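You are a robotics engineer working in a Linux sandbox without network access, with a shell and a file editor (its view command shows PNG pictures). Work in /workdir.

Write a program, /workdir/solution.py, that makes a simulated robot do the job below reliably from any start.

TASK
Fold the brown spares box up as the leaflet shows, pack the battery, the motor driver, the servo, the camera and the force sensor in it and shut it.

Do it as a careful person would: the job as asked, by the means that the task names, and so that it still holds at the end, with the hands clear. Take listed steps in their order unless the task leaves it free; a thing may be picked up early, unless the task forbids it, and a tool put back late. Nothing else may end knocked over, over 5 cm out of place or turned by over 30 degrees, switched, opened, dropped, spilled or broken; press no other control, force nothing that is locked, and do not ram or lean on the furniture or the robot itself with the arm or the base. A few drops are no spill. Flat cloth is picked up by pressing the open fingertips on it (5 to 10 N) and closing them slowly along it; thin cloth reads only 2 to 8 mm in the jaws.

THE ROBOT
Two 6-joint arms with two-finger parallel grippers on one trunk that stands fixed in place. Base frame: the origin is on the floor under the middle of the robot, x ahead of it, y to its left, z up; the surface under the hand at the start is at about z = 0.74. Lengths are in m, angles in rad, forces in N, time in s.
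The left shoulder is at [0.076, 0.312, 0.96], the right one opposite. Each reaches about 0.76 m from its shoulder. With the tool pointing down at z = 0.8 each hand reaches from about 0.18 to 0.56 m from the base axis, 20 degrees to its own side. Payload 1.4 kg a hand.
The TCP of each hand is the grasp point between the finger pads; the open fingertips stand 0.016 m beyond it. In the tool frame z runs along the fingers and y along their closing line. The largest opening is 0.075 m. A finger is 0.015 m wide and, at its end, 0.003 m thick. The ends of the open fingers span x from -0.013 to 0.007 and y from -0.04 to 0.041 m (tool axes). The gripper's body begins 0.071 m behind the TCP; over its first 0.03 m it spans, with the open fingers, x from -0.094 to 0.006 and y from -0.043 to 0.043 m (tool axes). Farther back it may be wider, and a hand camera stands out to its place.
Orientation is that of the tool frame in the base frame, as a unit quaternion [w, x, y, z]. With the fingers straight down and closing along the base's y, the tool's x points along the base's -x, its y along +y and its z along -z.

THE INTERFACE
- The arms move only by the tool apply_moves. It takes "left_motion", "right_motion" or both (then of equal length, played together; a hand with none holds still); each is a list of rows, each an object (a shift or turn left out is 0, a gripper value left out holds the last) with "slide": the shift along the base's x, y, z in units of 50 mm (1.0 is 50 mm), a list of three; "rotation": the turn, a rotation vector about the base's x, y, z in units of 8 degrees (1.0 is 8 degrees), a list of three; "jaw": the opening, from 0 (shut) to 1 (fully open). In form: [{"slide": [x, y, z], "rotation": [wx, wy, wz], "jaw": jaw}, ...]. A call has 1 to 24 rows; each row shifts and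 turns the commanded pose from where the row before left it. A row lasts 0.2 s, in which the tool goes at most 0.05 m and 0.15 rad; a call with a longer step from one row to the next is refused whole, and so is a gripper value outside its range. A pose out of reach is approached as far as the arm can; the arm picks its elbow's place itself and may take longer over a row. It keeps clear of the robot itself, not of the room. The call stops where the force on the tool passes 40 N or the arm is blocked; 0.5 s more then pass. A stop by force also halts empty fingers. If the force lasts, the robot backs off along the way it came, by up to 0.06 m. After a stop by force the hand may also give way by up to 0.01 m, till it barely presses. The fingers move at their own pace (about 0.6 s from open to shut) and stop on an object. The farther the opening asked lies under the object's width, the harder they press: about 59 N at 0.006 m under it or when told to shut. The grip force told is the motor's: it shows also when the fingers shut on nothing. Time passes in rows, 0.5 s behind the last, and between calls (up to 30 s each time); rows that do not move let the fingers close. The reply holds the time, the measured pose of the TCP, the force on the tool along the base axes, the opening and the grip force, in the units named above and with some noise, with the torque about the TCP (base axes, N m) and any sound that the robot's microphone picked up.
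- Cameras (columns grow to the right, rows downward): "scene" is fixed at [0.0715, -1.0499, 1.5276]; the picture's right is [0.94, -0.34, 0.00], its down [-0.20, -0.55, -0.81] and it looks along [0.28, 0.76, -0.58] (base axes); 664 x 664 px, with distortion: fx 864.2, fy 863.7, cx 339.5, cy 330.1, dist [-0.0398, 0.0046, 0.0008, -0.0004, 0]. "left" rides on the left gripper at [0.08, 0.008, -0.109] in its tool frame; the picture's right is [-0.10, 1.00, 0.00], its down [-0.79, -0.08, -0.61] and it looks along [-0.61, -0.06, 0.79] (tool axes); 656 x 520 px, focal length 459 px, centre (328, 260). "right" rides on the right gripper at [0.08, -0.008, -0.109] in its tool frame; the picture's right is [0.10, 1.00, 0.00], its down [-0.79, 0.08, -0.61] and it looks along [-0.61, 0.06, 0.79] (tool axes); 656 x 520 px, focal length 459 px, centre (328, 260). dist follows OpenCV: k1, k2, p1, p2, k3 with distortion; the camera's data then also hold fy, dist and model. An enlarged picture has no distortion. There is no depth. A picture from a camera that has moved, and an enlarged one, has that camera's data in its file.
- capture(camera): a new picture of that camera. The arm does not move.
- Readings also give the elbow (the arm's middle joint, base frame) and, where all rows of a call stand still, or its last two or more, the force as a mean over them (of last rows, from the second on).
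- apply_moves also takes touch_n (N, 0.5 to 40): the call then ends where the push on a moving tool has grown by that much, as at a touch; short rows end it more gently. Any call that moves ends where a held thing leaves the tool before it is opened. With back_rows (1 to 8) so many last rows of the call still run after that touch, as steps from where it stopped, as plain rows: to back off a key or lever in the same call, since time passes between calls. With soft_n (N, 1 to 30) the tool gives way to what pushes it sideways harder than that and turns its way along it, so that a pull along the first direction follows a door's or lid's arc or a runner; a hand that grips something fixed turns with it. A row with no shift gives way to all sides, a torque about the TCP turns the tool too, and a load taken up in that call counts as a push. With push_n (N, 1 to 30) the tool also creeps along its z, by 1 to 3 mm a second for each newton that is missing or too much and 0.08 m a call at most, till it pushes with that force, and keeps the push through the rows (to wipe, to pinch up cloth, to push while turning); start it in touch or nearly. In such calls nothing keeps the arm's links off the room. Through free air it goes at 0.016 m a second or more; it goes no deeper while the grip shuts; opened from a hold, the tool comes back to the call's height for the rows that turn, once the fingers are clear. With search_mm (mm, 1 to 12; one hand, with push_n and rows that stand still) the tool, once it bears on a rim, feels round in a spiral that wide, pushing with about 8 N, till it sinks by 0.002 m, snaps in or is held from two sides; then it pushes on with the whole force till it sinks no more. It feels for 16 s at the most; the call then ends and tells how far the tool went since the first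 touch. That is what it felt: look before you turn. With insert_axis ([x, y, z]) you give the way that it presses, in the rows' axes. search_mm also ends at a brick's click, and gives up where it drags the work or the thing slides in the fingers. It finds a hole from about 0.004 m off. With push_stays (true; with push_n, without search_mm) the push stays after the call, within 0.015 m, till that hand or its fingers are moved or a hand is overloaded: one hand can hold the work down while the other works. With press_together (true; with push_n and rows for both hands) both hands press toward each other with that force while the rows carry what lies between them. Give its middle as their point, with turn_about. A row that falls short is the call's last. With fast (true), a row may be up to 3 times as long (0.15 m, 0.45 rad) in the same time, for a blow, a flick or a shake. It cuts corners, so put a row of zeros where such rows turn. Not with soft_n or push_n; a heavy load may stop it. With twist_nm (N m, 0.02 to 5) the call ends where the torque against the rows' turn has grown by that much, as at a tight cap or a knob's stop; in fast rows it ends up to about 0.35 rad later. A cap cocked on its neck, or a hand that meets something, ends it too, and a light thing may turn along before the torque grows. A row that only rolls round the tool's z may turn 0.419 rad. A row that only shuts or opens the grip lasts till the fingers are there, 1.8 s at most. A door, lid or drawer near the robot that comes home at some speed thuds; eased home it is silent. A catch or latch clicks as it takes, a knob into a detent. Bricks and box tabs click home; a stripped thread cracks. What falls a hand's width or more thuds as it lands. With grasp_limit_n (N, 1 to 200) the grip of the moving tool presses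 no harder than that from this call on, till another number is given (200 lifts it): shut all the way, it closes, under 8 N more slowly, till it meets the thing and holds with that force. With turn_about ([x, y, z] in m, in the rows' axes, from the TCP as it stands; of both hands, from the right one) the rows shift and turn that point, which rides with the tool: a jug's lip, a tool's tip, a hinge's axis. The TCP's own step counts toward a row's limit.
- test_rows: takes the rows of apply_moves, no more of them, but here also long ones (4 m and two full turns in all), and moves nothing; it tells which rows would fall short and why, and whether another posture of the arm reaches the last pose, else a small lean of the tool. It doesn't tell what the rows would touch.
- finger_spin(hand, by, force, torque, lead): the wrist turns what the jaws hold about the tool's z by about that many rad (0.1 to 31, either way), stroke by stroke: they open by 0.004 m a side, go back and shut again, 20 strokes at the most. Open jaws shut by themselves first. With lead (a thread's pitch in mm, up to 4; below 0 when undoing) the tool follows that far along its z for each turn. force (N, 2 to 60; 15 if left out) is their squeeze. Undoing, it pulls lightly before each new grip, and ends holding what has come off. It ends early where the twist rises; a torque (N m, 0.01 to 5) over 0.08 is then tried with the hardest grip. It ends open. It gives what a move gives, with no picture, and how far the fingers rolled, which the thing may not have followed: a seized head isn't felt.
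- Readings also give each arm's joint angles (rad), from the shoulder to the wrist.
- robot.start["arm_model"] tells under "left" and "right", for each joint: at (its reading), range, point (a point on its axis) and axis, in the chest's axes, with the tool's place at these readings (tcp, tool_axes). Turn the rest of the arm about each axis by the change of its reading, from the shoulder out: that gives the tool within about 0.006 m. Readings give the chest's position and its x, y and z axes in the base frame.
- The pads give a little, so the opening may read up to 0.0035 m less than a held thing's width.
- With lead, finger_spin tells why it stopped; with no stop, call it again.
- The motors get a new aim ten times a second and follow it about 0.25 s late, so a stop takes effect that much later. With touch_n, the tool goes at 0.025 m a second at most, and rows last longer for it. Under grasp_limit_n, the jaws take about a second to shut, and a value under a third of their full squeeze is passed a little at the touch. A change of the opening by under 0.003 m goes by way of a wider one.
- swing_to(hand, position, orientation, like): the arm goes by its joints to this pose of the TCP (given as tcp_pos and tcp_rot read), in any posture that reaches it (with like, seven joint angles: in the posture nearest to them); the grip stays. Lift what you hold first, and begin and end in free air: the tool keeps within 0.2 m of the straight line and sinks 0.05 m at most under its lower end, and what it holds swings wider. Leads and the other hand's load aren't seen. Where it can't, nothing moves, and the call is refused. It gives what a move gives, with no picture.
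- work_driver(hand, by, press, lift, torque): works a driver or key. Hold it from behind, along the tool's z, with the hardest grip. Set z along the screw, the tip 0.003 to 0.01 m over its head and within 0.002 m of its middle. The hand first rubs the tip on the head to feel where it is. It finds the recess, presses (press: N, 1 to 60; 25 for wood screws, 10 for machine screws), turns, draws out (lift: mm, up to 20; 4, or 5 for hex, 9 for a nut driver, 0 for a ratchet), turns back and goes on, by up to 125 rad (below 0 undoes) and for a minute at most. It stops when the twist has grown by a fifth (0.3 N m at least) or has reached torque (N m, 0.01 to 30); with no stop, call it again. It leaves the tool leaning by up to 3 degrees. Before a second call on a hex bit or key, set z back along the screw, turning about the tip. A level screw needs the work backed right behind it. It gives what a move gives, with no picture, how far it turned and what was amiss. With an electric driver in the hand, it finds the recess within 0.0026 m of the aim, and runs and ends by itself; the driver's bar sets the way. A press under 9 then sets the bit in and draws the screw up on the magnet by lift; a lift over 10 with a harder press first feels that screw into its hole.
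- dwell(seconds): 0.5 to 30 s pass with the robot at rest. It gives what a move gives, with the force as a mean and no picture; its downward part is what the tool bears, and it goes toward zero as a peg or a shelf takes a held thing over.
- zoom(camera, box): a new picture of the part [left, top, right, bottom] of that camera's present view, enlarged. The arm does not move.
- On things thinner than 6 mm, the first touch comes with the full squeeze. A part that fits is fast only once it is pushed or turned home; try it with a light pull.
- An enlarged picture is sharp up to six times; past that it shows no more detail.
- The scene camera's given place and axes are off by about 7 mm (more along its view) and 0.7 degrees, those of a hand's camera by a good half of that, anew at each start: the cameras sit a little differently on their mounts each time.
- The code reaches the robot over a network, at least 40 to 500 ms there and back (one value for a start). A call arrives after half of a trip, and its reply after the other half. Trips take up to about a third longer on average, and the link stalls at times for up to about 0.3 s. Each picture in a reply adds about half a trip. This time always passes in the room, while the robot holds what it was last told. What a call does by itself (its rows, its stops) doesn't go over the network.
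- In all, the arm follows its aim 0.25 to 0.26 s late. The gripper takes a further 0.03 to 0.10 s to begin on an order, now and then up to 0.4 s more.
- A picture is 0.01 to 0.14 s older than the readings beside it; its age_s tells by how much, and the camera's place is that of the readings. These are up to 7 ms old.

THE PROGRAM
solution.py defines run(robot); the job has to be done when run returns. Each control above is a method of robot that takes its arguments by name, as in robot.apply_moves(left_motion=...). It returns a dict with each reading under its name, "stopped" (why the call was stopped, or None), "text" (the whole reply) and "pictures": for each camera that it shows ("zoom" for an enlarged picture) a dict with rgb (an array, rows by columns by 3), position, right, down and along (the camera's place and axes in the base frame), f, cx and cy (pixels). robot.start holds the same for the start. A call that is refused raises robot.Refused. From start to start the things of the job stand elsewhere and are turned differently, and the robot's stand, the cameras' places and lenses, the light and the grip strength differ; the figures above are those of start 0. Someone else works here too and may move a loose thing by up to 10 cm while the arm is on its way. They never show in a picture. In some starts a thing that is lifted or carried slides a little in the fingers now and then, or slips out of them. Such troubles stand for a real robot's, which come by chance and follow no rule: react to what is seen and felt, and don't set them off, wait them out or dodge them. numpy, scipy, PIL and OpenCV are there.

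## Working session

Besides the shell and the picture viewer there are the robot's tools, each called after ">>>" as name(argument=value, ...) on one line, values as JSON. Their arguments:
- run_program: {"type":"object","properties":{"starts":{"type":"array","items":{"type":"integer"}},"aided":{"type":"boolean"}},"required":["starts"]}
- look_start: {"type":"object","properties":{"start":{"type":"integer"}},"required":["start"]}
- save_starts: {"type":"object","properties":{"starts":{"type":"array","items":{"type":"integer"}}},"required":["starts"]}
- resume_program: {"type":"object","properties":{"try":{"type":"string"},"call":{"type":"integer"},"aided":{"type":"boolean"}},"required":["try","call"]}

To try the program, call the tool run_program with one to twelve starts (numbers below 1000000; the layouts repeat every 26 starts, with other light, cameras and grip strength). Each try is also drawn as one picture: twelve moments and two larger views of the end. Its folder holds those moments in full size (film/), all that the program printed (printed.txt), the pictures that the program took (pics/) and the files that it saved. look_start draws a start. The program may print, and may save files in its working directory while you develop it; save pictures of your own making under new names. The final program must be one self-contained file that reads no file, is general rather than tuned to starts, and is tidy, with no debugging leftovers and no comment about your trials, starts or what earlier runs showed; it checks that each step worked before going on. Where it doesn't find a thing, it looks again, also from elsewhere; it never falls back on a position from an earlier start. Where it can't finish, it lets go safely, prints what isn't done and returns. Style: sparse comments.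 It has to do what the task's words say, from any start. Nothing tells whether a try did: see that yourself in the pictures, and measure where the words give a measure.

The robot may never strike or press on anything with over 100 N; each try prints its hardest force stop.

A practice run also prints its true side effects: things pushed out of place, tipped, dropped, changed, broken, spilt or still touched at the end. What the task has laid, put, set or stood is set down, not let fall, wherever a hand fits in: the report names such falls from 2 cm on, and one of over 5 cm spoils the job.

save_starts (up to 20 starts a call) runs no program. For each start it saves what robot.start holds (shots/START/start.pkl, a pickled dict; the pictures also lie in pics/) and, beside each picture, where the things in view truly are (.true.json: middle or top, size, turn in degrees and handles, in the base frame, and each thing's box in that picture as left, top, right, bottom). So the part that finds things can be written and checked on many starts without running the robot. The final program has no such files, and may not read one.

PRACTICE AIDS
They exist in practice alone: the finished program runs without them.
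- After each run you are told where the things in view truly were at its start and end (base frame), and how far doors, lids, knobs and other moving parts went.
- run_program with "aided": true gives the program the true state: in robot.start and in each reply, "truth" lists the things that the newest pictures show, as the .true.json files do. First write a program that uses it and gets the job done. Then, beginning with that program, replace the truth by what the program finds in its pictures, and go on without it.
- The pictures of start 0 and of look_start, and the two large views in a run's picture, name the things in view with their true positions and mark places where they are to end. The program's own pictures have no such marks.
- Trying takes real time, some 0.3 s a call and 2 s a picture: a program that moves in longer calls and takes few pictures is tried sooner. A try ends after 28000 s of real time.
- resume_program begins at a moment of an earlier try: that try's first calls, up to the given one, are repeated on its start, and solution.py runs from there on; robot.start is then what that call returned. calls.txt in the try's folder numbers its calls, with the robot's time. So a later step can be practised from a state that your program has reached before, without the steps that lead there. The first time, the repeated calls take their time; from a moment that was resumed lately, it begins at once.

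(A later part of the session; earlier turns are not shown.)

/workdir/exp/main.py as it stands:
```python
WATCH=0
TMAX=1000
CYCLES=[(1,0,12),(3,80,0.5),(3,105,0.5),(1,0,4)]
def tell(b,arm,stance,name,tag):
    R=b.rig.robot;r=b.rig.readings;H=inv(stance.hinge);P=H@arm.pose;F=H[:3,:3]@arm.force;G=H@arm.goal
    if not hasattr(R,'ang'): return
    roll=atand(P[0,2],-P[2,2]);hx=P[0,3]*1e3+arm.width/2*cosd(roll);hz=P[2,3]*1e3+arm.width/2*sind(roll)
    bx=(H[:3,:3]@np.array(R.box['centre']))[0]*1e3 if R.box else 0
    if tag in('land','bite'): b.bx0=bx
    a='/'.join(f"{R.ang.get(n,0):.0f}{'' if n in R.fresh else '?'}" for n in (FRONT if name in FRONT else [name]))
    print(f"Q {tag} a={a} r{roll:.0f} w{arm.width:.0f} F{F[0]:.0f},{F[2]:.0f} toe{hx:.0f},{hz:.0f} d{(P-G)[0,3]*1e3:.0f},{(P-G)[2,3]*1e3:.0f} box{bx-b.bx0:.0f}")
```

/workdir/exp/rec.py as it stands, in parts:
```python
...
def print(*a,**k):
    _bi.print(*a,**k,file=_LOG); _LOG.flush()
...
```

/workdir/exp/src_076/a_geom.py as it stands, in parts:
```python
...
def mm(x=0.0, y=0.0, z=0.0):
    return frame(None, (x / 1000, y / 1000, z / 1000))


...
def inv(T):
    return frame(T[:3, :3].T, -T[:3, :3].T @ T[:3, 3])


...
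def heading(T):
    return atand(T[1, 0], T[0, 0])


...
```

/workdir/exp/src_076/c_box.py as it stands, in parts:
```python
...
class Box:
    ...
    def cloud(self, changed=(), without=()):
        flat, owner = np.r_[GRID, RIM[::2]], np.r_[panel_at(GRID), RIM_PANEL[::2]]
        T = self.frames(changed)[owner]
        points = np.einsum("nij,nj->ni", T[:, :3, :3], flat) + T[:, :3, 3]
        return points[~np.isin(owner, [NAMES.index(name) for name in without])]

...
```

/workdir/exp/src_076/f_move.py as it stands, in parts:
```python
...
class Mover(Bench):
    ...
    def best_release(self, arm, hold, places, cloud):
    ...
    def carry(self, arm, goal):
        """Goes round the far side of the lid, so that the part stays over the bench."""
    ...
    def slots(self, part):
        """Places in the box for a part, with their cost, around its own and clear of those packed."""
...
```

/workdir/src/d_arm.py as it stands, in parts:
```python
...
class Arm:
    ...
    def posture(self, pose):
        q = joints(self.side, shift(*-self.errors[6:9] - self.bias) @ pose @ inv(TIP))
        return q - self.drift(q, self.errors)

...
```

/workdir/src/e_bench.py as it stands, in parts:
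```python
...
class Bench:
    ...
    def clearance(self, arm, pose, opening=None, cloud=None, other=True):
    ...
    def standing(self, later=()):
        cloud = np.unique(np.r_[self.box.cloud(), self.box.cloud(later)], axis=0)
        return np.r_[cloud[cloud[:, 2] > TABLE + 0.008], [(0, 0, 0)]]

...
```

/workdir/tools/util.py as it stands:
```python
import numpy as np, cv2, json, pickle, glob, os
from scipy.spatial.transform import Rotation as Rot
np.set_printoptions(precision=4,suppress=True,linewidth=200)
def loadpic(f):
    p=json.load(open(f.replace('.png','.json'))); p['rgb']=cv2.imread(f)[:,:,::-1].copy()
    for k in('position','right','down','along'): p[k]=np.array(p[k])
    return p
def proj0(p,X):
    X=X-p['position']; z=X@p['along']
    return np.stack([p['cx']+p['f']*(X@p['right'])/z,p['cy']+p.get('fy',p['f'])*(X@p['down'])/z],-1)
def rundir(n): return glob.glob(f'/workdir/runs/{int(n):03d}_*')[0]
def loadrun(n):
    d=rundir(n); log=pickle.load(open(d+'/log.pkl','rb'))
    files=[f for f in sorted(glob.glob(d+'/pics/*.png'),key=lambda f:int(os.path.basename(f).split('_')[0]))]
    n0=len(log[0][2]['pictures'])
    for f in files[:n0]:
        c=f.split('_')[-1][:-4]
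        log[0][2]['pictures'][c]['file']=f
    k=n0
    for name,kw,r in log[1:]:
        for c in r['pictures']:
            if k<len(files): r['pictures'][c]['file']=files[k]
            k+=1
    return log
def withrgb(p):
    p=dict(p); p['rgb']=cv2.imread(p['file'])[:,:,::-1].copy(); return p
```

```bash
cd /workdir && cat tools/near.py | head -30; cat > tools/st.py <<'E'
from dev import *
import io,dev
class U(pickle.Unpickler):
    def persistent_load(s,k): return None if k=='robot' else getattr(dev,k)
def state(run,n):
    S=pickle.load(open(f'/workdir/runs/{run}/states.pkl','rb'));k=max(c for c in S if c<=n)
    return U(io.BytesIO(S[k])).load()
E
./py - <<'E'
import sys;sys.path.insert(0,'tools')
from st import *
j=state('078_start10',379);arm=j.left;part=arm.load
print(j.box.angle)
arm.load=None
_,pose,place=j.best_release(arm,arm.hold,j.slots(part),j.standing());arm.load=part
j.rig.play=lambda **k:None
r0=j.route
def rt(a,g):
    l,w=r0(a,g);c=j.box.cloud();print('lack',l,[round(j.clearance(a,p,cloud=c)*1e3) for p in [a.goal]+w]);print([ (np.round((inv(j.box.pose)@p)[:3,3]*1e3)).tolist() for p in w]);return l,w
j.route=rt
j.carry(arm,mm(z=72)@pose)
c=j.box.cloud()
for p,_,_ in arm.rows[::2]: print(np.round((inv(j.box.pose)@p)[:3,3]*1e3),np.round(arm.posture(p)),round(j.clearance(arm,p,cloud=c)*1e3))
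E
```

```text
import sys; sys.path.insert(0,'tools')
from dry import *
b=make(Job,.4,0,0)
out=[];ok=[]
for d in sorted(sum([glob.glob(f'runs/{r}_start*/log.pkl') for r in sys.argv[1:]],[])):
    L=pickle.load(open(d,'rb'));last=-9
    for i,(n,k,r) in enumerate(L):
        if n!='apply_moves': continue
        B=[a.balls(readpose(r,a.name)@TIP,r[a.name+'_grip_width']*1e3) for a in b.arms]
        D=np.linalg.norm(B[0][:,None,:3]-B[1][None,:,:3],axis=2)-B[0][:,None,3]-B[1][None,:,3]
        j=np.unravel_index(D.argmin(),D.shape)
        if 'other arm' in r['text']:
            if i>last+6: print(d[5:16],i,f'{D.min():.3f}',int(j[0]),int(j[1]),re.findall(r'(row \d+[^\n]{0,50}other arm)',r['text'])[0],'of',len(k.get('left_motion',k.get('right_motion'))))
            last=i
        elif i>last+6: ok.append((round(D.min(),3),int(j[0]),int(j[1]),d[5:16],i))
print(*[f'{a:.3f} {i},{j};' for a,i,j,_,_ in sorted(set((a,i,j,'',0) for a,i,j,_,_ in ok))[:30]])
{'base': np.float64(0.0), 'front wall': np.float64(89.90350756192403), 'wall top': 79, 'inner wall': 100, 'back wall': np.float64(34.781953782633), 'lid': np.float64(1.7522198296148417), 'flap': 37, 'right side': np.float64(89.86227468473068), 'right front ear': 90, 'right back ear': np.float64(88.99879034199557), 'right wing': np.float64(99.59140180487857), 'left side': np.float64(89.78700312964197), 'left front ear': 90, 'left back ear': np.float64(89.43761037176937), 'left wing': np.float64(103.04866839239254)}
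lack 0 [23, 23, 19, 14, 9, 5, 0, -4, -8, -13, -17, -21, -21]
[[-7.0, 481.0, 35.0], [-9.0, 480.0, 35.0], [-10.0, 479.0, 36.0], [-11.0, 478.0, 36.0], [-12.0, 478.0, 37.0], [-12.0, 478.0, 37.0], [-12.0, 478.0, 38.0], [-11.0, 478.0, 38.0], [-10.0, 478.0, 39.0], [-9.0, 479.0, 39.0], [-7.0, 481.0, 40.0], [-7.0, 481.0, 40.0]]
lack 0 [-21, -21, 2, 24, 51, 41, 16, -11, -12]
[[-7.0, 481.0, 40.0], [24.0, 466.0, 40.0], [54.0, 447.0, 40.0], [81.0, 424.0, 40.0], [107.0, 397.0, 40.0], [130.0, 368.0, 40.0], [150.0, 335.0, 40.0], [150.0, 335.0, 40.0]]
lack 0 [-12, -11, 10, 16, 40, 39, 24, 24]
[[150.0, 335.0, 40.0], [162.0, 285.0, 46.0], [168.0, 232.0, 52.0], [168.0, 179.0, 59.0], [162.0, 124.0, 65.0], [150.0, 70.0, 72.0], [150.0, 70.0, 72.0]]
lack 0 [24, 52, 43, 48, 58, 31]
[[150.0, 70.0, 110.0], [112.0, 55.0, 108.0], [73.0, 44.0, 108.0], [35.0, 36.0, 110.0], [35.0, 36.0, 77.0]]
[ -8. 480.  35.] [23. 42. 92. 49. -0. 21.] 22
[-10. 480.  36.] [24. 42. 92. 49. -0. 14.] 17
[-12. 478.  37.] [25. 42. 92. 49. -0.  3.] 8
[-12. 478.  38.] [26. 42. 92. 49. -0. -9.] -2
[-10. 478.  39.] [ 28.  41.  93.  49.  -0. -21.] -12
[ -8. 480.  40.] [ 29.  41.  93.  49.  -0. -30.] -19
[ -7. 481.  40.] [ 29.  41.  93.  49.  -0. -33.] -21
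[ 16. 469.  40.] [ 26.  43.  89.  50.  -0. -33.] -3
[ 67. 436.  40.] [ 19.  48.  79.  52.  -0. -34.] 37
[122. 379.  40.] [ 10.  54.  68.  55.   0. -34.] 25
[146. 342.  40.] [  5.  57.  61.  56.   0. -34.] -5
[152. 326.  41.] [  3.  58.  60.  56.   0. -34.] -18
[162. 283.  46.] [ -2.  59.  57.  57.   0. -34.] 12
[168. 202.  56.] [-11.  60.  53.  57.   0. -34.] 32
[162. 122.  65.] [-20.  61.  49.  58.   0. -34.] 39
[152.  79.  71.] [-25.  61.  47.  58.   1. -34.] 26
[150.  70.  80.] [-26.  62.  45.  60.   1. -34.] 29
[143.  67. 110.] [-26.  61.  38.  68.   0. -34.] 49
[ 78.  45. 108.] [-32.  59.  43.  75.   0. -34.] 48
[ 35.  36. 100.] [-36.  57.  48.  77.  -0. -34.] 49
[35. 36. 77.] [-36.  58.  52.  72.  -0. -34.] 31
```

```bash
cd /workdir && n=$(grep -a -n "^Q sweep left wing" runs/078_start0/log.txt | head -1 | cut -d: -f1); W=170 ./sl 078_start0 $((n-4)) $((n+38)); for s in 3 4 7 9 10; do ./qq 078_start$s | grep -a "wing\|flap" | cut -c1-200; done
```

```text
  #377 fit 108/116 box 392,-12,2.4
#378 t847 r -20,55,3 d -0,-1,-2 F -1,-0,20 w74.7 | box 383,-17,2
#379 t851 l -103,228,35 d -1,1,0 F 3,1,-1 w75.0 |
  #380 fit 103/104 box 391,-18,2.8
Q sweep left wing left 15 -4
Q land a=14 r-3 w75 F-3,-1 toe52,33 d1,0 box0
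#381 t858 l -74,230,32 d -2,5,1 F -5,2,3 w24.3 | box 384,-17,0 lw=70
Q mid 95 a=70 r-3 w24 F5,3 toe2,31 d2,1 box-1
#382 t858 l -67,230,30 d 1,4,2 F -7,2,3 w24.3 | lw=86
#383 t860 l -58,230,25 d -6,3,-1 F -8,1,4 w24.3 | lw=88
#384 t860 l -55,230,21 d -9,3,-1 F -8,-0,4 w24.3 |
#385 t861 l -53,230,20 d -11,2,-2 F -7,2,5 w24.0 |
#386 t862 l -52,230,18 d -12,3,-2 F -7,1,3 w24.0 |
#387 t863 l -51,230,16 d -13,3,-2 F -5,2,5 w24.0 |
#388 t864 l -50,230,14 d -14,3,-3 F -4,1,5 w24.0 |
Q over 170 a=88 r-1 w24 F4,5 toe-11,10 d14,-3 box-1
#389 t865 l -48,230,9 d -17,4,-4 F -2,-0,5 w24.0 | lw=86
Q press 1x0x12 a=86 r-0 w24 F3,2 toe-10,3 d17,-4 box-1
#391 t881 l -91,230,69 d 0,2,-0 F 1,0,-2 w75.0 | lw=50
  #392 fit 116/118 box 389,-19,-0.3 lw=52~1(50)
Q rest 52 a=50 r-4 w75 F-1,-2 toe41,64 d-0,-0 box-1
hold right 1 0.037 1 -24 None
#393 t884 l -91,230,55 d -0,1,-0 F -2,0,1 w75.0 |
  #394 fit 116/120 box 390,-17,-0.1
Q sweep left wing left 52 -4
Q land a=50 r-4 w75 F2,1 toe42,51 d0,-0 box0
#395 t889 l -74,230,32 d 2,0,1 F -8,1,2 w24.2 | box 384,-17,-1 lw=93
Q mid 95 a=93 r-4 w24 F8,2 toe-3,30 d-2,1 box0
#396 t890 l -63,230,28 d -0,1,1 F -8,0,4 w24.2 | lw=112
#397 t891 l -56,230,22 d 0,1,0 F -6,2,5 w24.1 | lw=134
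#398 t892 l -50,230,14 d 1,1,-2 F -4,0,5 w24.1 | lw=160
#399 t893 l -48,230,8 d 0,1,-0 F -2,-0,6 w24.1 | lw=172
Q over 172 a=172 r-4 w24 F2,6 toe-27,5 d-0,-0 box0
#400 t894 l -48,230,8 d -0,0,-1 F -3,1,10 w24.1 |
Q press 1x0x4 a=172 r-3 w24 F2,9 toe-27,5 d0,-1 box0
#402 t902 l -91,230,69 d -1,0,-1 F -1,0,-2 w74.8 | lw=101
  #403 fit 136/147 box 393,-17,0.1 lw=100~1(101)
Q rest 100 a=101 r-4 w75 F1,-2 toe41,63 d1,-1 box0
#404 t904 r -24,59,43 d 1,0,-4 F 1,1,-2 w74.9 | box 384,-17,0
#406 t912 l 0,305,30 d 0,-0,-0 F -5,-1,1 w74.8 |
  #407 fit 86/112 box 389,-16,0.2
t558 pry right wing left 30 36 0 | roll a=43  | rest 15 a=16 {0.043 75}
t579 sweep right wing left 15 -4 | m95 a=87 F3,1 d2,-4 box0 | o170 a=169 F5,4 d1,-5 box0 | p3x80x0.5 a=172 F-1,12 d-8,-1 box0 | rest 101 a=103
t644 pry left wing left 30 36 0 | roll a=6  | rest 9 a=6
t664 pry left wing left 22 36 9 | roll a=71  | rest 37 a=34 {0.039 75}
t708 sweep left wing left 37 -4 | m95 a=88 F4,-1 d-4,2 box0 | o170 a=96 F2,-2 d13,-3 box0 | p1x0x12 a=90 F4,3 d19,-3 box0 | rest 65 a=66 {0.036 None}
t742 sweep left wing left 65 -4 | m95 a=100 F1,-1 d-6,2 box0 | o172 a=172 F1,8 d-3,-0 box0 | p3x105x0.5 a=172 F-1,10 d-7,1 box0 | rest 102 a=103
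t787 pry flap left 30 36 0 | roll a=43  | rest 12 a=17 {0.040 75}
t808 sweep flap left 12 -4 | m95 a=88 F3,4 d0,3 box-2 | o120 a=111 F4,1 d-2,1 box-2 | p1x0x4 a=120 F4,2 d-4,-0 box-2 | rest 66 a=69 {0.043 75}
t541 pry right wing left 30 36 0 | roll a=42  | rest 15 a=16 {0.044 75}
t588 sweep right wing left 17 -4 | m95 a=42 F7,-1 d6,-4 box9 | o170 a=46 F5,1 d11,-6 box12 | p1x0x4 a=27 F7,8 d29,-1 box12 | rest 22 a=23 {0.046 75}
t675 sweep right wing left 25 -4 | m95 a=69 F6,-0 d3,-3 box4 | o170 a=86 F7,1 d17,-4 box4 | p1x0x4 a=87 F6,0 d17,-5 box5 | rest 50 a=49 {0.037 75}
t744 sweep right wing left 50 -4 | m95 a=93 F8,-1 d-3,-3 box0 | o172 a=172 F-1,7 d-0,-2 box0 | p3x80x0.5 a=172 F-2,11 d-7,-1 box0 | rest 101 a=103
t865 pry left wing left 30 36 0 | roll a=0  | rest 5 a=0
t887 pry left wing left 30 36 1 | roll a=3  | rest 6 a=3
t908 pry left wing left 30 36 4 | roll a=46  | rest 21 a=18 {0.051 75}
t940 sweep left wing left 21 -4 | m95 a=84 F7,3 d-1,2 box0 | o170 a=92 F7,-1 d17,-5 box0 | p3x105x0.5 a=90 F4,4 d20,-3 box0 | rest 70 a=70 {0.052 None}
t984 sweep left wing left 70 -4 | m95 a=100 F2,-1 d-5,2 box0 | o172 a=172 F1,8 d-6,1 box0 | p1x0x12 a=172 F0,7 d-5,0 box0
t662 pry right wing left 30 36 0 | roll a=41  | rest 12 a=15 {0.042 75}
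t701 sweep right wing left 12 -4 | m95 a=88 F4,2 d1,-2 box0 | o170 a=170 F2,6 d-1,-2 box0 | p3x105x0.5 a=172 F2,9 d-6,-1 box0 | rest 101 a=102
t770 pry left wing left 30 36 0 | roll a=4  | rest 7 a=4
t789 pry left wing left 30 36 5 | roll a=47  | rest 19 a=19 {0.051 75}
t817 sweep left wing left 19 -4 | m95 a=71 F7,2 d1,2 box0 | o170 a=89 F5,5 d12,-2 box0 | p3x80x0.5 a=86 F4,4 d17,-3 box0 | rest 59 a=56 {0.048 None}
t855 sweep left wing left 59 -4 | m95 a=95 F3,1 d-5,4 box0 | o172 a=167 F2,5 d-5,1 box0 | p1x0x4 a=172 F1,6 d-4,0 box0 | rest 100 a=101
t897 pry flap left 30 36 0 | roll a=42  | rest 13 a=16 {0.044 75}
t919 sweep flap left 13 -4 | m95 a=97 F4,-1 d-4,1 box0 | o120 a=120 F4,2 d-4,1 box0 | p3x105x0.5 a=123 F3,2 d-5,1 box0 | rest 66 a=71 {0.043 75}
t646 pry right wing left 30 36 0 | roll a=42  | rest 16 a=16 {0.037 75}
t676 sweep right wing left 16 -4 | m95 a=86 F6,2 d-1,-3 box0 | o170 a=167 F3,6 d0,-4 box0 | p1x0x12 a=172 F-0,6 d1,-3 box0 | rest 102 a=103
t759 pry left wing left 30 36 0 | roll a=3  | rest 6 a=3
t778 pry left wing left 22 36 5 | roll a=15  | rest 17 a=15 {0.035 75}
t811 sweep left wing left 17 -4 | m95 a=76 F8,3 d-2,1 box0 | o170 a=89 F7,3 d13,-3 box0 | p1x0x4 a=86 F4,3 d17,-4 box0 | rest 53 a=50 {0.051 None}
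t838 sweep left wing left 53 -4 | m95 a=93 F3,-3 d-3,2 box0 | o172 a=172 F3,9 d-2,-1 box0 | p3x105x0.5 a=172 F2,11 d-8,0 box0 | rest 102 a=102
t886 pry flap left 30 36 0 | roll a=43  | rest 15 a=18 {0.042 75}
t911 sweep flap left 15 -4 | m95 a=93 F3,1 d-1,0 box0 | o120 a=120 F3,3 d-4,-1 box0 | p3x80x0.5 a=126 F3,3 d-7,-2 box0 | rest 66 a=73 {0.039 75}
t417 pry right wing left 30 36 0 | roll a=1  | rest 12 a=2
t438 pry right wing left 30 36 0 | roll a=46  | rest 17 a=18 {0.033 75}
t467 sweep right wing left 17 -4 | m95 a=86 F5,2 d-0,-3 box1 | o170 a=100 F4,5 d12,-4 box1 | p3x105x0.5 a=172 F-2,14 d-5,-2 box2 | rest 99 a=100
t552 pry left wing left 30 36 0 | roll a=9  | rest 11 a=9 {0.045 75}
t593 sweep left wing left 11 -4 | m95 a=30 F9,-0 d15,1 box-0 | o170 a=30 F10,1 d17,-1 box-1 | p1x0x12 a=13 F10,12 d41,-2 box-1 | rest 15 a=13 {0.038 None}
t627 sweep left wing left 13 -4 | m95 a=70 F7,2 d8,1 box-1 | o170 a=99 F5,-4 d16,-3 box-1 | p1x0x12 a=91 F4,3 d21,-4 box0 | rest 69 a=67 {0.044 75}
t671 sweep left wing left 69 -4 | m95 a=100 F5,-1 d-6,2 box0 | o172 a=172 F0,7 d-5,1 box0 | p1x0x12 a=172 F1,8 d-4,0 box0 | rest 103 a=103
t709 pry flap left 30 36 0 | roll a=43  | rest 13 a=17 {0.038 75}
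t728 sweep flap left 13 -4 | m95 a=95 F5,-2 d-2,-1 box0 | o120 a=119 F6,2 d-2,-1 box0 | p3x80x0.5 a=125 F3,3 d-5,-1 box0 | rest 66 a=71 {0.036 75}
```

```bash
cd /workdir && for s in 0 3 4 6 7 9 10; do awk -v s=$s '/^Q pry/{h=$3" "$4" "$5" "$6" "$7} /^Q bite/{b=$4" "$5" "$6" "$7} /^Q roll/{if(h~/wing|flap/) print s,h,"|",b,"|",$3,$4,$5,$6,$7}' runs/078_start$s/log.txt; done | sort -k2,2 -s | cut -c1-130; for s in 0 1 2 3 4 5 6 7 8 9 10 11; do awk -v s=$s '/^Q pry/{h=$3" "$4" "$5} /^Q roll/{if(h!~/wing|flap/) printf "%s %s %s %s; ", substr(h,1,1) substr(h,length(h)-4),$3,$4,$5} END{print ""}' runs/078_start$s/log.txt; done
```

```text
0 flap left 30 36 0 | r-2 w65 F2,22 toe41,-4 | a=1 r36 w27 F4,8 toe11,16
0 flap left 30 36 -3 | r-3 w64 F0,19 toe45,-4 | a=43 r37 w31 F5,12 toe16,22
3 flap left 30 36 0 | r-2 w65 F1,22 toe41,-4 | a=43 r38 w32 F7,13 toe17,23
7 flap left 30 36 0 | r-2 w67 F2,21 toe42,-6 | a=42 r36 w31 F1,16 toe12,21
9 flap left 30 36 0 | r-2 w67 F0,23 toe43,-5 | a=43 r37 w32 F5,14 toe16,22
10 flap left 30 36 0 | r-2 w65 F3,20 toe41,-4 | a=43 r37 w31 F1,15 toe15,22
0 left wing left 30 36 | r-2 w62 F2,23 toe43,-3 | a=42 r37 w31 F7,13 toe17,23
3 left wing left 30 36 | r-3 w68 F5,24 toe41,-5 | a=6 r37 w29 F2,8 toe13,16
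3 left wing left 22 36 | r-5 w67 F2,23 toe40,-6 | a=71 r35 w46 F-2,24 toe15,26
4 left wing left 30 36 | r-2 w61 F1,24 toe47,-3 | a=0 r36 w28 F5,6 toe11,17
4 left wing left 30 36 | r-2 w65 F4,22 toe40,-2 | a=3 r36 w27 F5,8 toe9,17
4 left wing left 30 36 | r-2 w61 F2,13 toe41,-2 | a=46 r38 w30 F7,10 toe18,25
6 left wing left 30 36 | r-3 w67 F3,22 toe38,-5 | a=8 r36 w27 F7,10 toe9,15
7 left wing left 30 36 | r-2 w64 F2,14 toe43,-3 | a=4 r35 w27 F6,9 toe8,17
7 left wing left 30 36 | r-3 w60 F3,20 toe46,-2 | a=47 r37 w30 F5,9 toe16,24
9 left wing left 30 36 | r-2 w63 F3,23 toe43,-3 | a=3 r35 w27 F-2,6 toe10,17
9 left wing left 22 36 | r-2 w57 F3,26 toe45,-2 | a=15 r36 w32 F1,7 toe17,21
10 left wing left 30 36 | r-3 w66 F4,21 toe38,-4 | a=9 r35 w27 F1,14 toe8,16
0 right wing left 30 36 | r-3 w61 F1,21 toe39,-6 | a=3 r35 w31 F3,9 toe11,17
0 right wing left 22 36 | r-4 w59 F-1,20 toe41,-6 | a=22 r36 w30 F4,8 toe11,17
3 right wing left 30 36 | r-3 w62 F3,21 toe39,-7 | a=43 r37 w30 F2,11 toe15,23
4 right wing left 30 36 | r-3 w63 F0,19 toe39,-5 | a=42 r35 w31 F2,12 toe8,20
6 right wing left 30 36 | r-3 w61 F2,23 toe38,-6 | a=44 r37 w31 F2,10 toe18,23
7 right wing left 30 36 | r-3 w65 F5,18 toe38,-5 | a=41 r35 w30 F3,13 toe5,20
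9 right wing left 30 36 | r-3 w60 F2,20 toe38,-6 | a=42 r36 w31 F3,11 toe13,21
10 right wing left 30 36 | r-3 w63 F0,20 toe39,-5 | a=1 r35 w27 F2,8 toe5,16
10 right wing left 30 36 | r-3 w59 F4,16 toe42,-5 | a=46 r36 w30 F4,9 toe14,22
l left a=42 r38 w39; r left a=44 r38 w39; iright a=-0/4/38 r38 w36; iright a=2/12/44 r38 w41; 
l left a=41 r38 w40; r left a=42 r37 w40; iright a=-0/8/36 r38 w36; 
lright a=47 r38 w40; r left a=0 r37 w36; rright a=0 r38 w35; r left a=43 r37 w40; iright a=-0/7/37 r39 w37; 
l left a=11 r36 w36; r left a=42 r37 w40; iright a=-0/7/37 r38 w36; 
lright a=42 r39 w39; rright a=0 r37 w35; r left a=43 r38 w38; iright a=0/-0/0 r37 w34; iright a=-0/7/37 r39 w36; 
r left a=43 r38 w38; l left a=0 r-3 w53; l left a=2 r-1 w62; l left a=4 r-2 w42; lright a=41 r37 w39; i left a=-0/6/38 r38 w36; 
l left a=41 r38 w40; r left a=43 r37 w40; iright a=-0/5/39 r38 w36; 
l left a=14 r38 w37; r left a=2 r-2 w48; r left a=43 r38 w40; iright a=-0/6/37 r38 w37; 
l left a=43 r38 w40; r left a=42 r37 w39; iright a=-0/5/39 r38 w36; 
l left a=42 r37 w40; r left a=43 r38 w39; iright a=-0/6/38 r38 w36; 
lright a=42 r39 w40; r left a=42 r37 w38; iright a=-0/8/34 r38 w36; 
l left a=46 r38 w39; r left a=42 r37 w40; i left a=-0/7/36 r38 w37; 
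```

```bash
cd /workdir && for s in 0 1 2 3 4 5 6 7 8 9 10 11; do ./qq 078_start$s | grep -a "sweep.*side" | sed -E 's/.*sweep ([a-z]+) side ([a-z]+) ([0-9]+) (-[0-9]+) \| m95 a=([0-9]+).*o14[0-9] a=([0-9]+).*\| (p[0-9x.]+) a=([0-9]+).*box(-?[0-9]+) \| rest ([0-9]+) a=([0-9]+).*/\7 \1 \3 m\5 o\6 max\8 box\9 /;' | paste - <(./qq 078_start$s | grep -a "sweep.*side" | sed -E 's/.*rest ([0-9]+ a=[0-9]+).*/\1/'); done | sort; ls -l --time-style=full-iso runs/078_start*/log.txt | awk '{print $7,$9}' | cut -c1-8,19-
```

```text
p1x0x12 left 10 m84 o135 max139 box-9 	82 a=82
p1x0x12 right 15 m80 o135 max139 box-3 	82 a=82
p1x0x12 right 16 m88 o138 max145 box-1 	86 a=86
p1x0x4 left 11 m87 o134 max140 box-3 	80 a=81
p1x0x4 left 11 m96 o133 max148 box0 	86 a=86
p1x0x4 left 15 m81 o126 max135 box-6 	80 a=78
p1x0x4 left 15 m82 o128 max137 box-6 	80 a=79
p1x0x4 left 17 m87 o135 max140 box-1 	80 a=81
p1x0x4 left 18 m85 o132 max138 box-5 	79 a=80
p1x0x4 right 18 m87 o137 max145 box0 	83 a=84
p3x105x0.5 left 13 m85 o134 max139 box-4 	81 a=80
p3x105x0.5 left 14 m88 o137 max141 box0 	82 a=82
p3x105x0.5 left 15 m88 o135 max142 box-2 	84 a=83
p3x105x0.5 left 15 m92 o136 max144 box-1 	83 a=84
p3x105x0.5 right 14 m89 o138 max147 box-0 	87 a=86
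p3x105x0.5 right 15 m87 o138 max148 box0 	85 a=85
p3x105x0.5 right 15 m90 o139 max147 box0 	84 a=85
p3x105x0.5 right 16 m90 o138 max146 box-2 	83 a=84
p3x105x0.5 right 17 m87 o138 max147 box-2 	86 a=86
p3x80x0.5 left 14 m86 o131 max140 box-2 	82 a=82
p3x80x0.5 right 14 m87 o138 max150 box0 	87 a=87
p3x80x0.5 right 15 m88 o137 max150 box0 	87 a=87
p3x80x0.5 right 16 m87 o137 max147 box-1 	85 a=86
p3x80x0.5 right 18 m90 o135 max145 box-1 	85 a=85
03:40:42 runs/078_start0/log.txt
03:18:54 runs/078_start1/log.txt
03:35:04 runs/078_start10/log.txt
03:13:59 runs/078_start11/log.txt
03:13:47 runs/078_start2/log.txt
03:37:20 runs/078_start3/log.txt
03:40:22 runs/078_start4/log.txt
03:16:46 runs/078_start5/log.txt
03:38:17 runs/078_start6/log.txt
03:40:51 runs/078_start7/log.txt
03:29:37 runs/078_start8/log.txt
03:40:08 runs/078_start9/log.txt
```

```bash
cd /workdir && export W=165; echo 5; ./sl 078_start5 70 75; ./sl 078_start5 88 97; ./sl 078_start5 134 143; echo 7; ./sl 078_start7 349 356; echo 8; ./sl 078_start8 160 164; ./sl 078_start8 17 27;  echo 9; ./sl 078_start9 22 33; echo 4;  ./sl 078_start4 452 457
```

```text
5
  #67 fit 96/106 box 401,70,-173.3 rs=85~1(85) rfe=-9~2(-9) rbe=-10~2(-9)
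Q rest 85 a=85 r-4 w75 F1,-3 toe43,69 d1,-2 box-1
#68 t160 l -48,-2,43 d 0,-1,-4 F 0,-0,-1 w74.9 | box 398,67,-174
   !! 69 ['right hand out of reach, approached as far as the arm can: row 4 (row 4: the arm would meet the other arm; short by 0.016 m and 0.035 rad)']
#69 t162 r 97,45,145 d 0,0,0 F -0,-1,-1 w75.3 |
STOPPED an arm fell short
Q pry left side left 30 36 0
Q bite a=0 r-3 w60 F0,21 toe49,-6 d3,-5 box0
   !! 82 ['row 1 (left hand):  passed its limit at 40 N
#82 t193 l -114,-25,1 d 0,0,0 F -5,1,6 w52.9 | box 399,67,-174
Q roll a=0 r-3 w53 F5,6 toe49,-2 d0,0 box-1
#83 t196 l -130,-25,39 d 3,-3,-4 F 6,-3,-0 w75.0 | box 394,65,-173
  #84 fit 124/125 box 392,67,-172.5 rfe=-1~4(-9) ls=0~1(0)
Q rest 0 a=0 r-0 w75 F-6,-0 toe72,34 d-3,-4 box-6
#86 t205 l -108,-25,29 d 2,-3,-3 F -2,0,-0 w75.0 |
#103 t244 l 0,-45,43 d 3,-1,-4 F -3,2,-2 w74.9 | box 376,62,-172
  #104 fit 126/145 box 376,63,-171.4 rfe=-9~1(-9)
#105 t248 l 0,-45,3 d 2,-2,-1 F 4,-1,15 w74.4 |
#106 t250 l -7,-52,3 d 3,-2,-1 F 5,0,16 w74.3 r 35,230,3 d -21,6,3 F -5,7,20 w74.0 | box 377,64,-173
#107 t251 l 13,-50,3 d 3,-1,-1 F 5,2,17 w74.3 r 13,235,3 d -21,3,2 F -12,7,22 w73.7 |
   !! 108 ['row 2 (right hand):  passed its limit at 40 N
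#108 t253 l 14,-51,3 d 0,0,0 F 2,1,4 w74.5 r -13,237,8 d 0,0,0 F -2,1,9 w74.6 | box 377,66,-174
STOPPED row 2 (right hand):  passed its limit at 40 N
7
#268 t594 l -2,54,43 d -2,-1,-3 F 2,-1,-2 w74.9 | box 357,63,6
  #270 fit 311/328 box 359,69,7.4 lbe=89~1(90)
#271 t601 r -89,-251,48 d -1,-2,-1 F 1,0,-1 w74.8 |
pick servo right [ 296.74 -197.01] -96.0 {'turned': 0, 'span': np.float64(38.0), 'pitch': 0, 'sway': 0, 'opening': np.float64(62.0)}
   !! 273 ['row 7 (right hand):  passed its limit at 43 N
#273 t604 r -99,-257,3 d 0,0,0 F 2,-0,6 w62.0 |
STOPPED row 7 (right hand):  passed its limit at 43 N
8
  #148 fit 137/139 box 380,31,3.7 rbe=-12~1(-12) lfe=-1~4
#149 t361 l 35,160,3 d 0,0,-2 F 4,-1,18 w74.5 | box 373,28,3
   !! 150 ["right hand out of reach, approached as far as the arm can: row 22 (row 22: the arm would meet the robot's body; short by 0.005 m and 0.0 rad)"]
#150 t367 r -122,-121,32 d 0,0,0 F 0,-0,2 w0.2 |
STOPPED an arm fell short
#21 t53 l -3,465,37 d 0,0,-1 F -1,-0,-2 w33.7 | box 458,11,12
#22 t56 l -3,465,1 d 2,1,1 F -0,-0,2 w33.7 |
#23 t59 l -3,465,73 d -1,-0,-1 F 0,0,-1 w43.7 |
#24 t62 l 100,350,49 d -1,1,0 F -5,-0,-0 w74.5 |
#26 t67 l 100,350,49 d 0,1,-2 F 4,-1,-0 w74.5 |
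#28 t70 l 100,352,49 d -0,1,-1 F 5,-0,-1 w74.5 |
#30 t74 l 100,351,49 d -0,-0,-1 F 6,0,-2 w74.5 |
#32 t79 l 101,351,49 d 1,-0,0 F 2,0,-0 w74.5 |
#34 t83 l 101,349,49 d 1,0,0 F -3,1,0 w74.5 |
STOPPED the force sensor does not lie still
#36 t86 l 101,349,80 d 0,1,-2 F 1,0,-2 w74.5 r -17,-59,141 d 0,-0,-3 F 1,0,-3 w74.9 |
9
pick servo right [ 230.61 -104.4 ] -86.0 {'turned': 180, 'span': np.float64(38.0), 'pitch': 0, 'sway': 8, 'opening': np.float64(62.0)}
#27 t71 r -174,-128,9 d 2,2,-0 F 1,-1,2 w62.3 | box 382,44,6
#28 t73 r -174,-128,9 d 2,2,-1 F 2,2,3 w39.2 |
#29 t75 r -169,-128,44 d 0,2,0 F 2,2,-2 w39.2 |
   !! 30 ['row 17 (right hand): the held thing left the tool
#30 t79 r 36,-271,41 d 0,0,0 F 4,-0,0 w7.8 |
STOPPED row 17 (right hand): the held thing left the tool
#31 t81 l 34,453,99 d 0,0,-1 F 1,0,-3 w71.1 r 36,-271,80 d -1,0,-2 F -0,0,-1 w0.0 |
#32 t82 l 34,453,99 d -1,1,-0 F 4,1,-1 w71.1 |
#33 t84 r 36,-271,80 d -0,-0,-1 F 1,-1,-1 w0.0 |
#34 t86 r -52,-225,110 d 1,1,1 F 3,-0,0 w75.3 |
#36 t89 r 12,-247,50 d -0,-0,3 F -5,-0,-0 w75.3 |
4
  #351 fit 119/127 box 379,-15,5.7
#352 t819 l -95,230,2 d -1,-0,-0 F 3,-2,15 w74.1 | box 384,-5,7
#353 t820 l -95,230,2 d -2,1,-1 F 2,-1,24 w74.4 |
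   !! 354 ['row 3 (left hand):  passed its limit at 40 N
#354 t821 l -98,231,2 d 0,0,0 F -1,-0,3 w65.5 | box 382,-4,7
STOPPED row 3 (left hand):  passed its limit at 40 N
```

```bash
cd /workdir && grep -n "def grips" -A7 src/c_parts.py; sed -n '/^class .*Sensor/,/^KINDS/p' src/c_parts.py | head -50; ./py - <<'E'
import sys;sys.path.insert(0,'tools')
from st import *
for n in (24,26,28,30,32,34):
    j=state('078_start8',n);p=[p for p in j.parts if 'force' in p.name][0]
    print(n,np.round(p.pose[:2,3]*1e3),round(heading(p.pose)),np.round(j.left.posture(j.left.goal)))
E
W=150 ./sl 078_start7 357 368
```

```text
32:    def grips(self):
33-        """Cost, turn of the jaws against the part, and width between them."""
34-        length, width, _ = self.size
35-        across = [(0, 0, width), (3 if length < 55 else 45, 90, length)]
36-        return [(cost + 1.3 * abs(skew), turned + half + skew, span / cosd(skew) + 16 * sind(abs(skew)))
37-                for cost, turned, span in across for half in (0, 180) for skew in (0, -10, 10, -20, 20) if span < 55 or not skew]
38-
39-    def balls(self, pose=None):
--
104:    def grips(self):
105-        return [(cost + 25, turned, span + 14) if abs(sind(turned)) > 0.7 else (cost, turned, span + 4) for cost, turned, span in super().grips()]
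106-
107-    def masks(self, view):
108-        return [view.tint < -0.5]
109-
110-    def marked(self, view, patch, pose):
111-        return 0.03 < np.mean((view.tint[patch] > -0.3) & (view.level[patch] > 85)) < 0.4
--
133:    def grips(self):
134-        return [(0, turned, 44) for turned in range(0, 360, 15)]
135-
136-    def balls(self, pose=None):
137-        return np.insert(apply(self.pose if pose is None else pose, np.insert(0.011 * COMPASS[::4], 2, 0.009, axis=1)), 3, 0.012, axis=1)
138-
139-    def masks(self, view):
140-        return [(blur(view.tint, 1.5) < limit) & (view.tint > -0.3) & (view.level > 45) for limit in (-0.04, -0.02, 0.2)]
class Sensor(Part):
    flat, slot, grounded = (44, 44, 19), (-48, -26, 0), 10

    def shape(self, size):
        return prism(22 * COMPASS[::2], 19)

    def sizes(self):
        return [self.flat]

    def grips(self):
        return [(0, turned, 44) for turned in range(0, 360, 15)]

    def balls(self, pose=None):
        return np.insert(apply(self.pose if pose is None else pose, np.insert(0.011 * COMPASS[::4], 2, 0.009, axis=1)), 3, 0.012, axis=1)

    def masks(self, view):
        return [(blur(view.tint, 1.5) < limit) & (view.tint > -0.3) & (view.level > 45) for limit in (-0.04, -0.02, 0.2)]

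    def marked(self, view, patch, pose):
        """Looks for the circle of six holes, and centres the pose on it."""
        depth = cv2.morphologyEx(np.log(view.level), cv2.MORPH_BLACKHAT, np.ones((13, 13), np.uint8))
        spots = np.argwhere(patch & (depth > 0.1) & (depth == cv2.dilate(depth, np.ones((7, 7), np.uint8))))
        spots = view.on_plane(spots[:, ::-1] + 0.5, TABLE + 0.019)[:, :2]
        for a, b in itertools.combinations(spots, 2):
            if abs(np.linalg.norm(a - b) - 0.03) < 0.003:
                due = (a + b) / 2 + COMPASS[::6] @ [(a - b) / 2, (a - b)[::-1] * (-0.5, 0.5)]
                if np.sum(np.linalg.norm(due[:, None] - spots, axis=2).min(1) < 0.0022) >= 5:
                    pose[:2, 3] = (a + b) / 2
                    return True
        return False


KINDS = {"battery": Battery, "motor driver": Driver, "servo": Servo, "camera": Camera, "force sensor": Sensor}
24 [487. 377.] -14 [ 8. 54. 66. 61.  1. 21.]
26 [487. 377.] 60 [ 15.  51.  71.  59.   1. -46.]
28 [487. 378.] 84 [ 16.  48.  78.  56.   1. -69.]
30 [487. 378.] 106 [ 16.  44.  84.  53.   1. -91.]
32 [488. 378.] -122 [ 12.  55.  65.  62.   1. -17.]
34 [488. 376.] -16 [ 8. 54. 66. 61.  1. 23.]
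#274 t606 l -21,309,198 d 0,0,0 F 0,1,0 w74.9 r -99,-257,80 d -3,-0,1 F 1,-0,-2 w73.6 | box 357,63,6
#275 t607 l -21,309,198 d 0,0,0 F 0,0,-0 w74.9 |
#276 t608 r -99,-257,80 d -1,0,2 F -2,0,-0 w73.6 |
#277 t610 r -100,-157,105 d -1,0,1 F -2,-2,-0 w73.6 |
#279 t613 r -92,-252,48 d -1,-2,0 F -1,1,2 w73.6 |
pick servo right [ 296.7  -196.71] -96.0 {'turned': 0, 'span': np.float64(38.0), 'pitch': 0, 'sway': 0, 'opening': np.float64(62.0)}
#281 t615 r -96,-256,-4 d -4,0,4 F -6,-4,30 w61.6 |
#282 t618 r -96,-256,-4 d -2,0,4 F -1,-5,28 w33.6 |
#283 t619 r -96,-256,32 d -2,-1,-0 F -1,-0,-2 w33.7 |
#284 t624 r -118,-295,37 d -0,-1,0 F 2,0,-2 w33.7 |
#285 t626 r -118,-295,1 d -1,-1,2 F -0,0,-1 w33.7 |
#286 t629 r -118,-295,73 d -2,1,-0 F 1,-0,-3 w43.1 |
```

```bash
cd /workdir && sed -n 40,84p src/c_parts.py; grep -a -h -A1 "^pick" runs/07[3-8]*/log.txt | grep -a "^#" | awk '{split($4,g,",");split($6,d,",");split($8,f,","); printf "%s/%s/%s ", g[3],d[3],f[3]} END{print ""}'
```

```text
        steps = [np.linspace(9 - side / 2, side / 2 - 9, int(side / 16) + 1) for side in self.size[:2]]
        points = np.array(list(itertools.product(*steps, {9, self.size[2] - 10}))) / 1000
        return np.insert(apply(self.pose if pose is None else pose, points), 3, 0.012, axis=1)

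    def fit(self, view, border, size):
        """Misfit (mm) and pose for a patch's border. Where the patch is cut off, the part may reach farther."""
        farthest = border[np.argmax(border @ COMPASS.T, axis=0)]
        extent, clear = dot(farthest, COMPASS) + 1.5, view.shows(farthest + 3 * COMPASS)
        place, yaws = view.on_plane(farthest.mean(0), TABLE + size[2] / 2000) - (0, 0, size[2] / 2000), np.arange(0, 360, 2)
        turned = np.array([apply(rz(yaw), self.shape(size)) for yaw in yaws])
        for grounded in (10, self.grounded):
            miss = extent - (view.project(turned + place) @ COMPASS.T).max(1)
            slope = COMPASS @ (view.project(place + 0.001 * np.eye(3)[:2]) - view.project(place)).T
            sight = view.pose[:3, 3] - place
            effect = np.c_[slope, (extent - COMPASS @ view.project(place)) / sight[2] / 1000, np.ones(len(slope))]
            change = miss[:, clear] @ np.linalg.pinv(np.r_[effect[clear], [(0, 0, grounded, 0), (0, 0, 0, 3)]])[:, :-2].T
            rest = miss - change @ effect.T
            misfit = np.sqrt(np.mean(np.where(clear, rest, np.maximum(rest, 0)) ** 2, axis=1) + change[:, 2:] ** 2 @ (0.02, 0.12))
            best = np.argmin(misfit)
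            place = place + change[best, :3] @ [(1, 0, 0), (0, 1, 0), sight / sight[2]] / 1000
        return misfit[best] / np.linalg.norm(slope, axis=1).max() + 3 * (1 - clear.mean()), shift(*place) @ rz(yaws[best])

    def sought(self, view):
        """The best match in the view, as (misfit, pose, size as it lies)."""
        matches = [(np.inf, None, None)]
        for mask in self.masks(view):
            for contour in cv2.findContours(grow(grow(mask & view.free, 1), -1).astype(np.uint8), cv2.RETR_LIST, cv2.CHAIN_APPROX_SIMPLE)[0]:
                hull = cv2.convexHull(contour)
                border = hull[:, 0] + 0.5
                if -cv2.contourArea(contour, oriented=True) < max(250, 0.7 * cv2.contourArea(hull)):
                    continue
                ground = view.on_plane(border, TABLE + 0.01)
                x, y, _ = ground.mean(0)
                if not (0.025 < np.ptp(ground, axis=0).max() < 0.12 and 0.15 < x < 0.85 and abs(y) < 0.7):
                    continue
                patch = grow(cv2.fillConvexPoly(np.zeros(mask.shape, np.uint8), hull, 1), -3)
                for odd, size in enumerate(self.sizes()):
                    misfit, pose = self.fit(view, border, size)
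                    moved = 1 if self.pose is None else np.linalg.norm(gap(self.pose, pose)[:2])
                    plain = not (patch.any() and self.marked(view, patch, pose))
                    matches.append((misfit + 0.6 * odd + plain * min(0.2 + 6 * moved, 3), pose, size))
        return min(matches, key=lambda match: match[0])


class Battery(Part):
-0/-0/7 1/-1/2 -4/3/15 -1/1/8 0/-2/5 4/1/9 1/2/12 1/0/8 -1/2/8 3/-2/1 -0/1/6 -1/2/12 3/-1/6 1/0/7 4/-1/1 -1/0/7 1/-1/4 -0/1/5 -4/1/10 -1/2/8 2/-2/2 0/1/6 -0/2/11 3/-1/1 1/-0/8 -2/2/11 1/-1/5 5/-1/2 9/-1/1 -0/-0/6 1/-0/2 -0/1/3 -2/0/8 -1/2/6 2/-3/3 -0/1/4 -0/2/14 3/-1/6 1/0/8 1/0/17 -1/2/8 1/-1/4 5/-1/1 9/-1/4 -0/-0/6 1/0/3 -4/2/8 -1/2/8 2/-3/3 -0/1/6 -1/2/11 -1/2/8 1/-0/4 5/-2/2 8/-0/6 -0/-1/8 1/-1/2 -0/1/6 -1/2/8 -3/2/9 -1/2/7 3/-3/10 0/0/5 0/0/8 -1/2/13 3/-1/5 1/0/9 0/-1/3 1/-0/2 -4/4/30 -2/2/10 1/-1/2 5/-2/1 9/-0/2 1/0/2 0/-1/2 
```

```bash
cd /workdir && cp -r src exp/src_078 && ./py - <<'E'
import sys;sys.path.insert(0,'tools')
from ed import *
P,B,M,G,H='src/c_parts.py','src/e_bench.py','src/f_move.py','src/g_fold.py','src/h_job.py'
import inspect;print(inspect.getsource(sub),inspect.getsource(between))
E
```

```text
def sub(f,a,b,n=1):
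    f='/workdir/src/'+f if '/' not in f else f
    s=open(f).read(); assert s.count(a)>=1,(f,a); open(f,'w').write(s.replace(a,b) if n==0 else s.replace(a,b,n))
 def between(f,a,b,new):
    f='/workdir/src/'+f if '/' not in f else f
    s=open(f).read(); i=s.index(a); j=s.index(b,i) if b else len(s); open(f,'w').write(s[:i]+new+s[j:]); return s[i:j]
```

```bash
cd /workdir && head -5 runs/078_start9/calls.txt | cut -c1-200; ./py - <<'E'
import pickle,numpy as np
for s in (9,7):
    L=pickle.load(open(f'runs/078_start{s}/log.pkl','rb'))
    T=dict(rows=0,after_pic=0,after_move=0,cap=0,dwell=0);N=dict(after_pic=0,after_move=0,cap=0);big=[]
    for i,((n0,k0,r0),(n,k,r)) in enumerate(zip(L,L[1:])):
        if 't' in r0: t0=r0['t']
        if n=='capture': N['cap']+=1;continue
        dt=r['t']-t0
        if n=='dwell': T['dwell']+=dt;continue
        rows=len(k.get('left_motion',k.get('right_motion')))*0.2
        T['rows']+=rows;key='after_pic' if n0=='capture' else 'after_move';T[key]+=dt-rows;N[key]+=1
        if dt-rows>4: big.append((i+1,round(dt-rows)))
    print({k:round(v) for k,v in T.items()},N,big)
E
```

```text
1 3.2 s apply_moves
2 3.6 s capture
3 4.3 s capture
4 8.3 s apply_moves
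5 8.7 s capture
{'rows': 503, 'after_pic': 186, 'after_move': 282, 'cap': 0, 'dwell': 35} {'after_pic': 73, 'after_move': 246, 'cap': 79} [(16, 13), (46, 4), (51, 6), (54, 4), (83, 6), (154, 6), (271, 6), (308, 6), (315, 6), (318, 6), (364, 6), (367, 4), (412, 4)]
{'rows': 565, 'after_pic': 184, 'after_move': 220, 'cap': 0, 'dwell': 32} {'after_pic': 97, 'after_move': 262, 'cap': 104} [(16, 11), (58, 6), (61, 6), (74, 5), (98, 6), (158, 5), (197, 6), (205, 4), (208, 8), (304, 5), (356, 5), (365, 5), (429, 6)]
```

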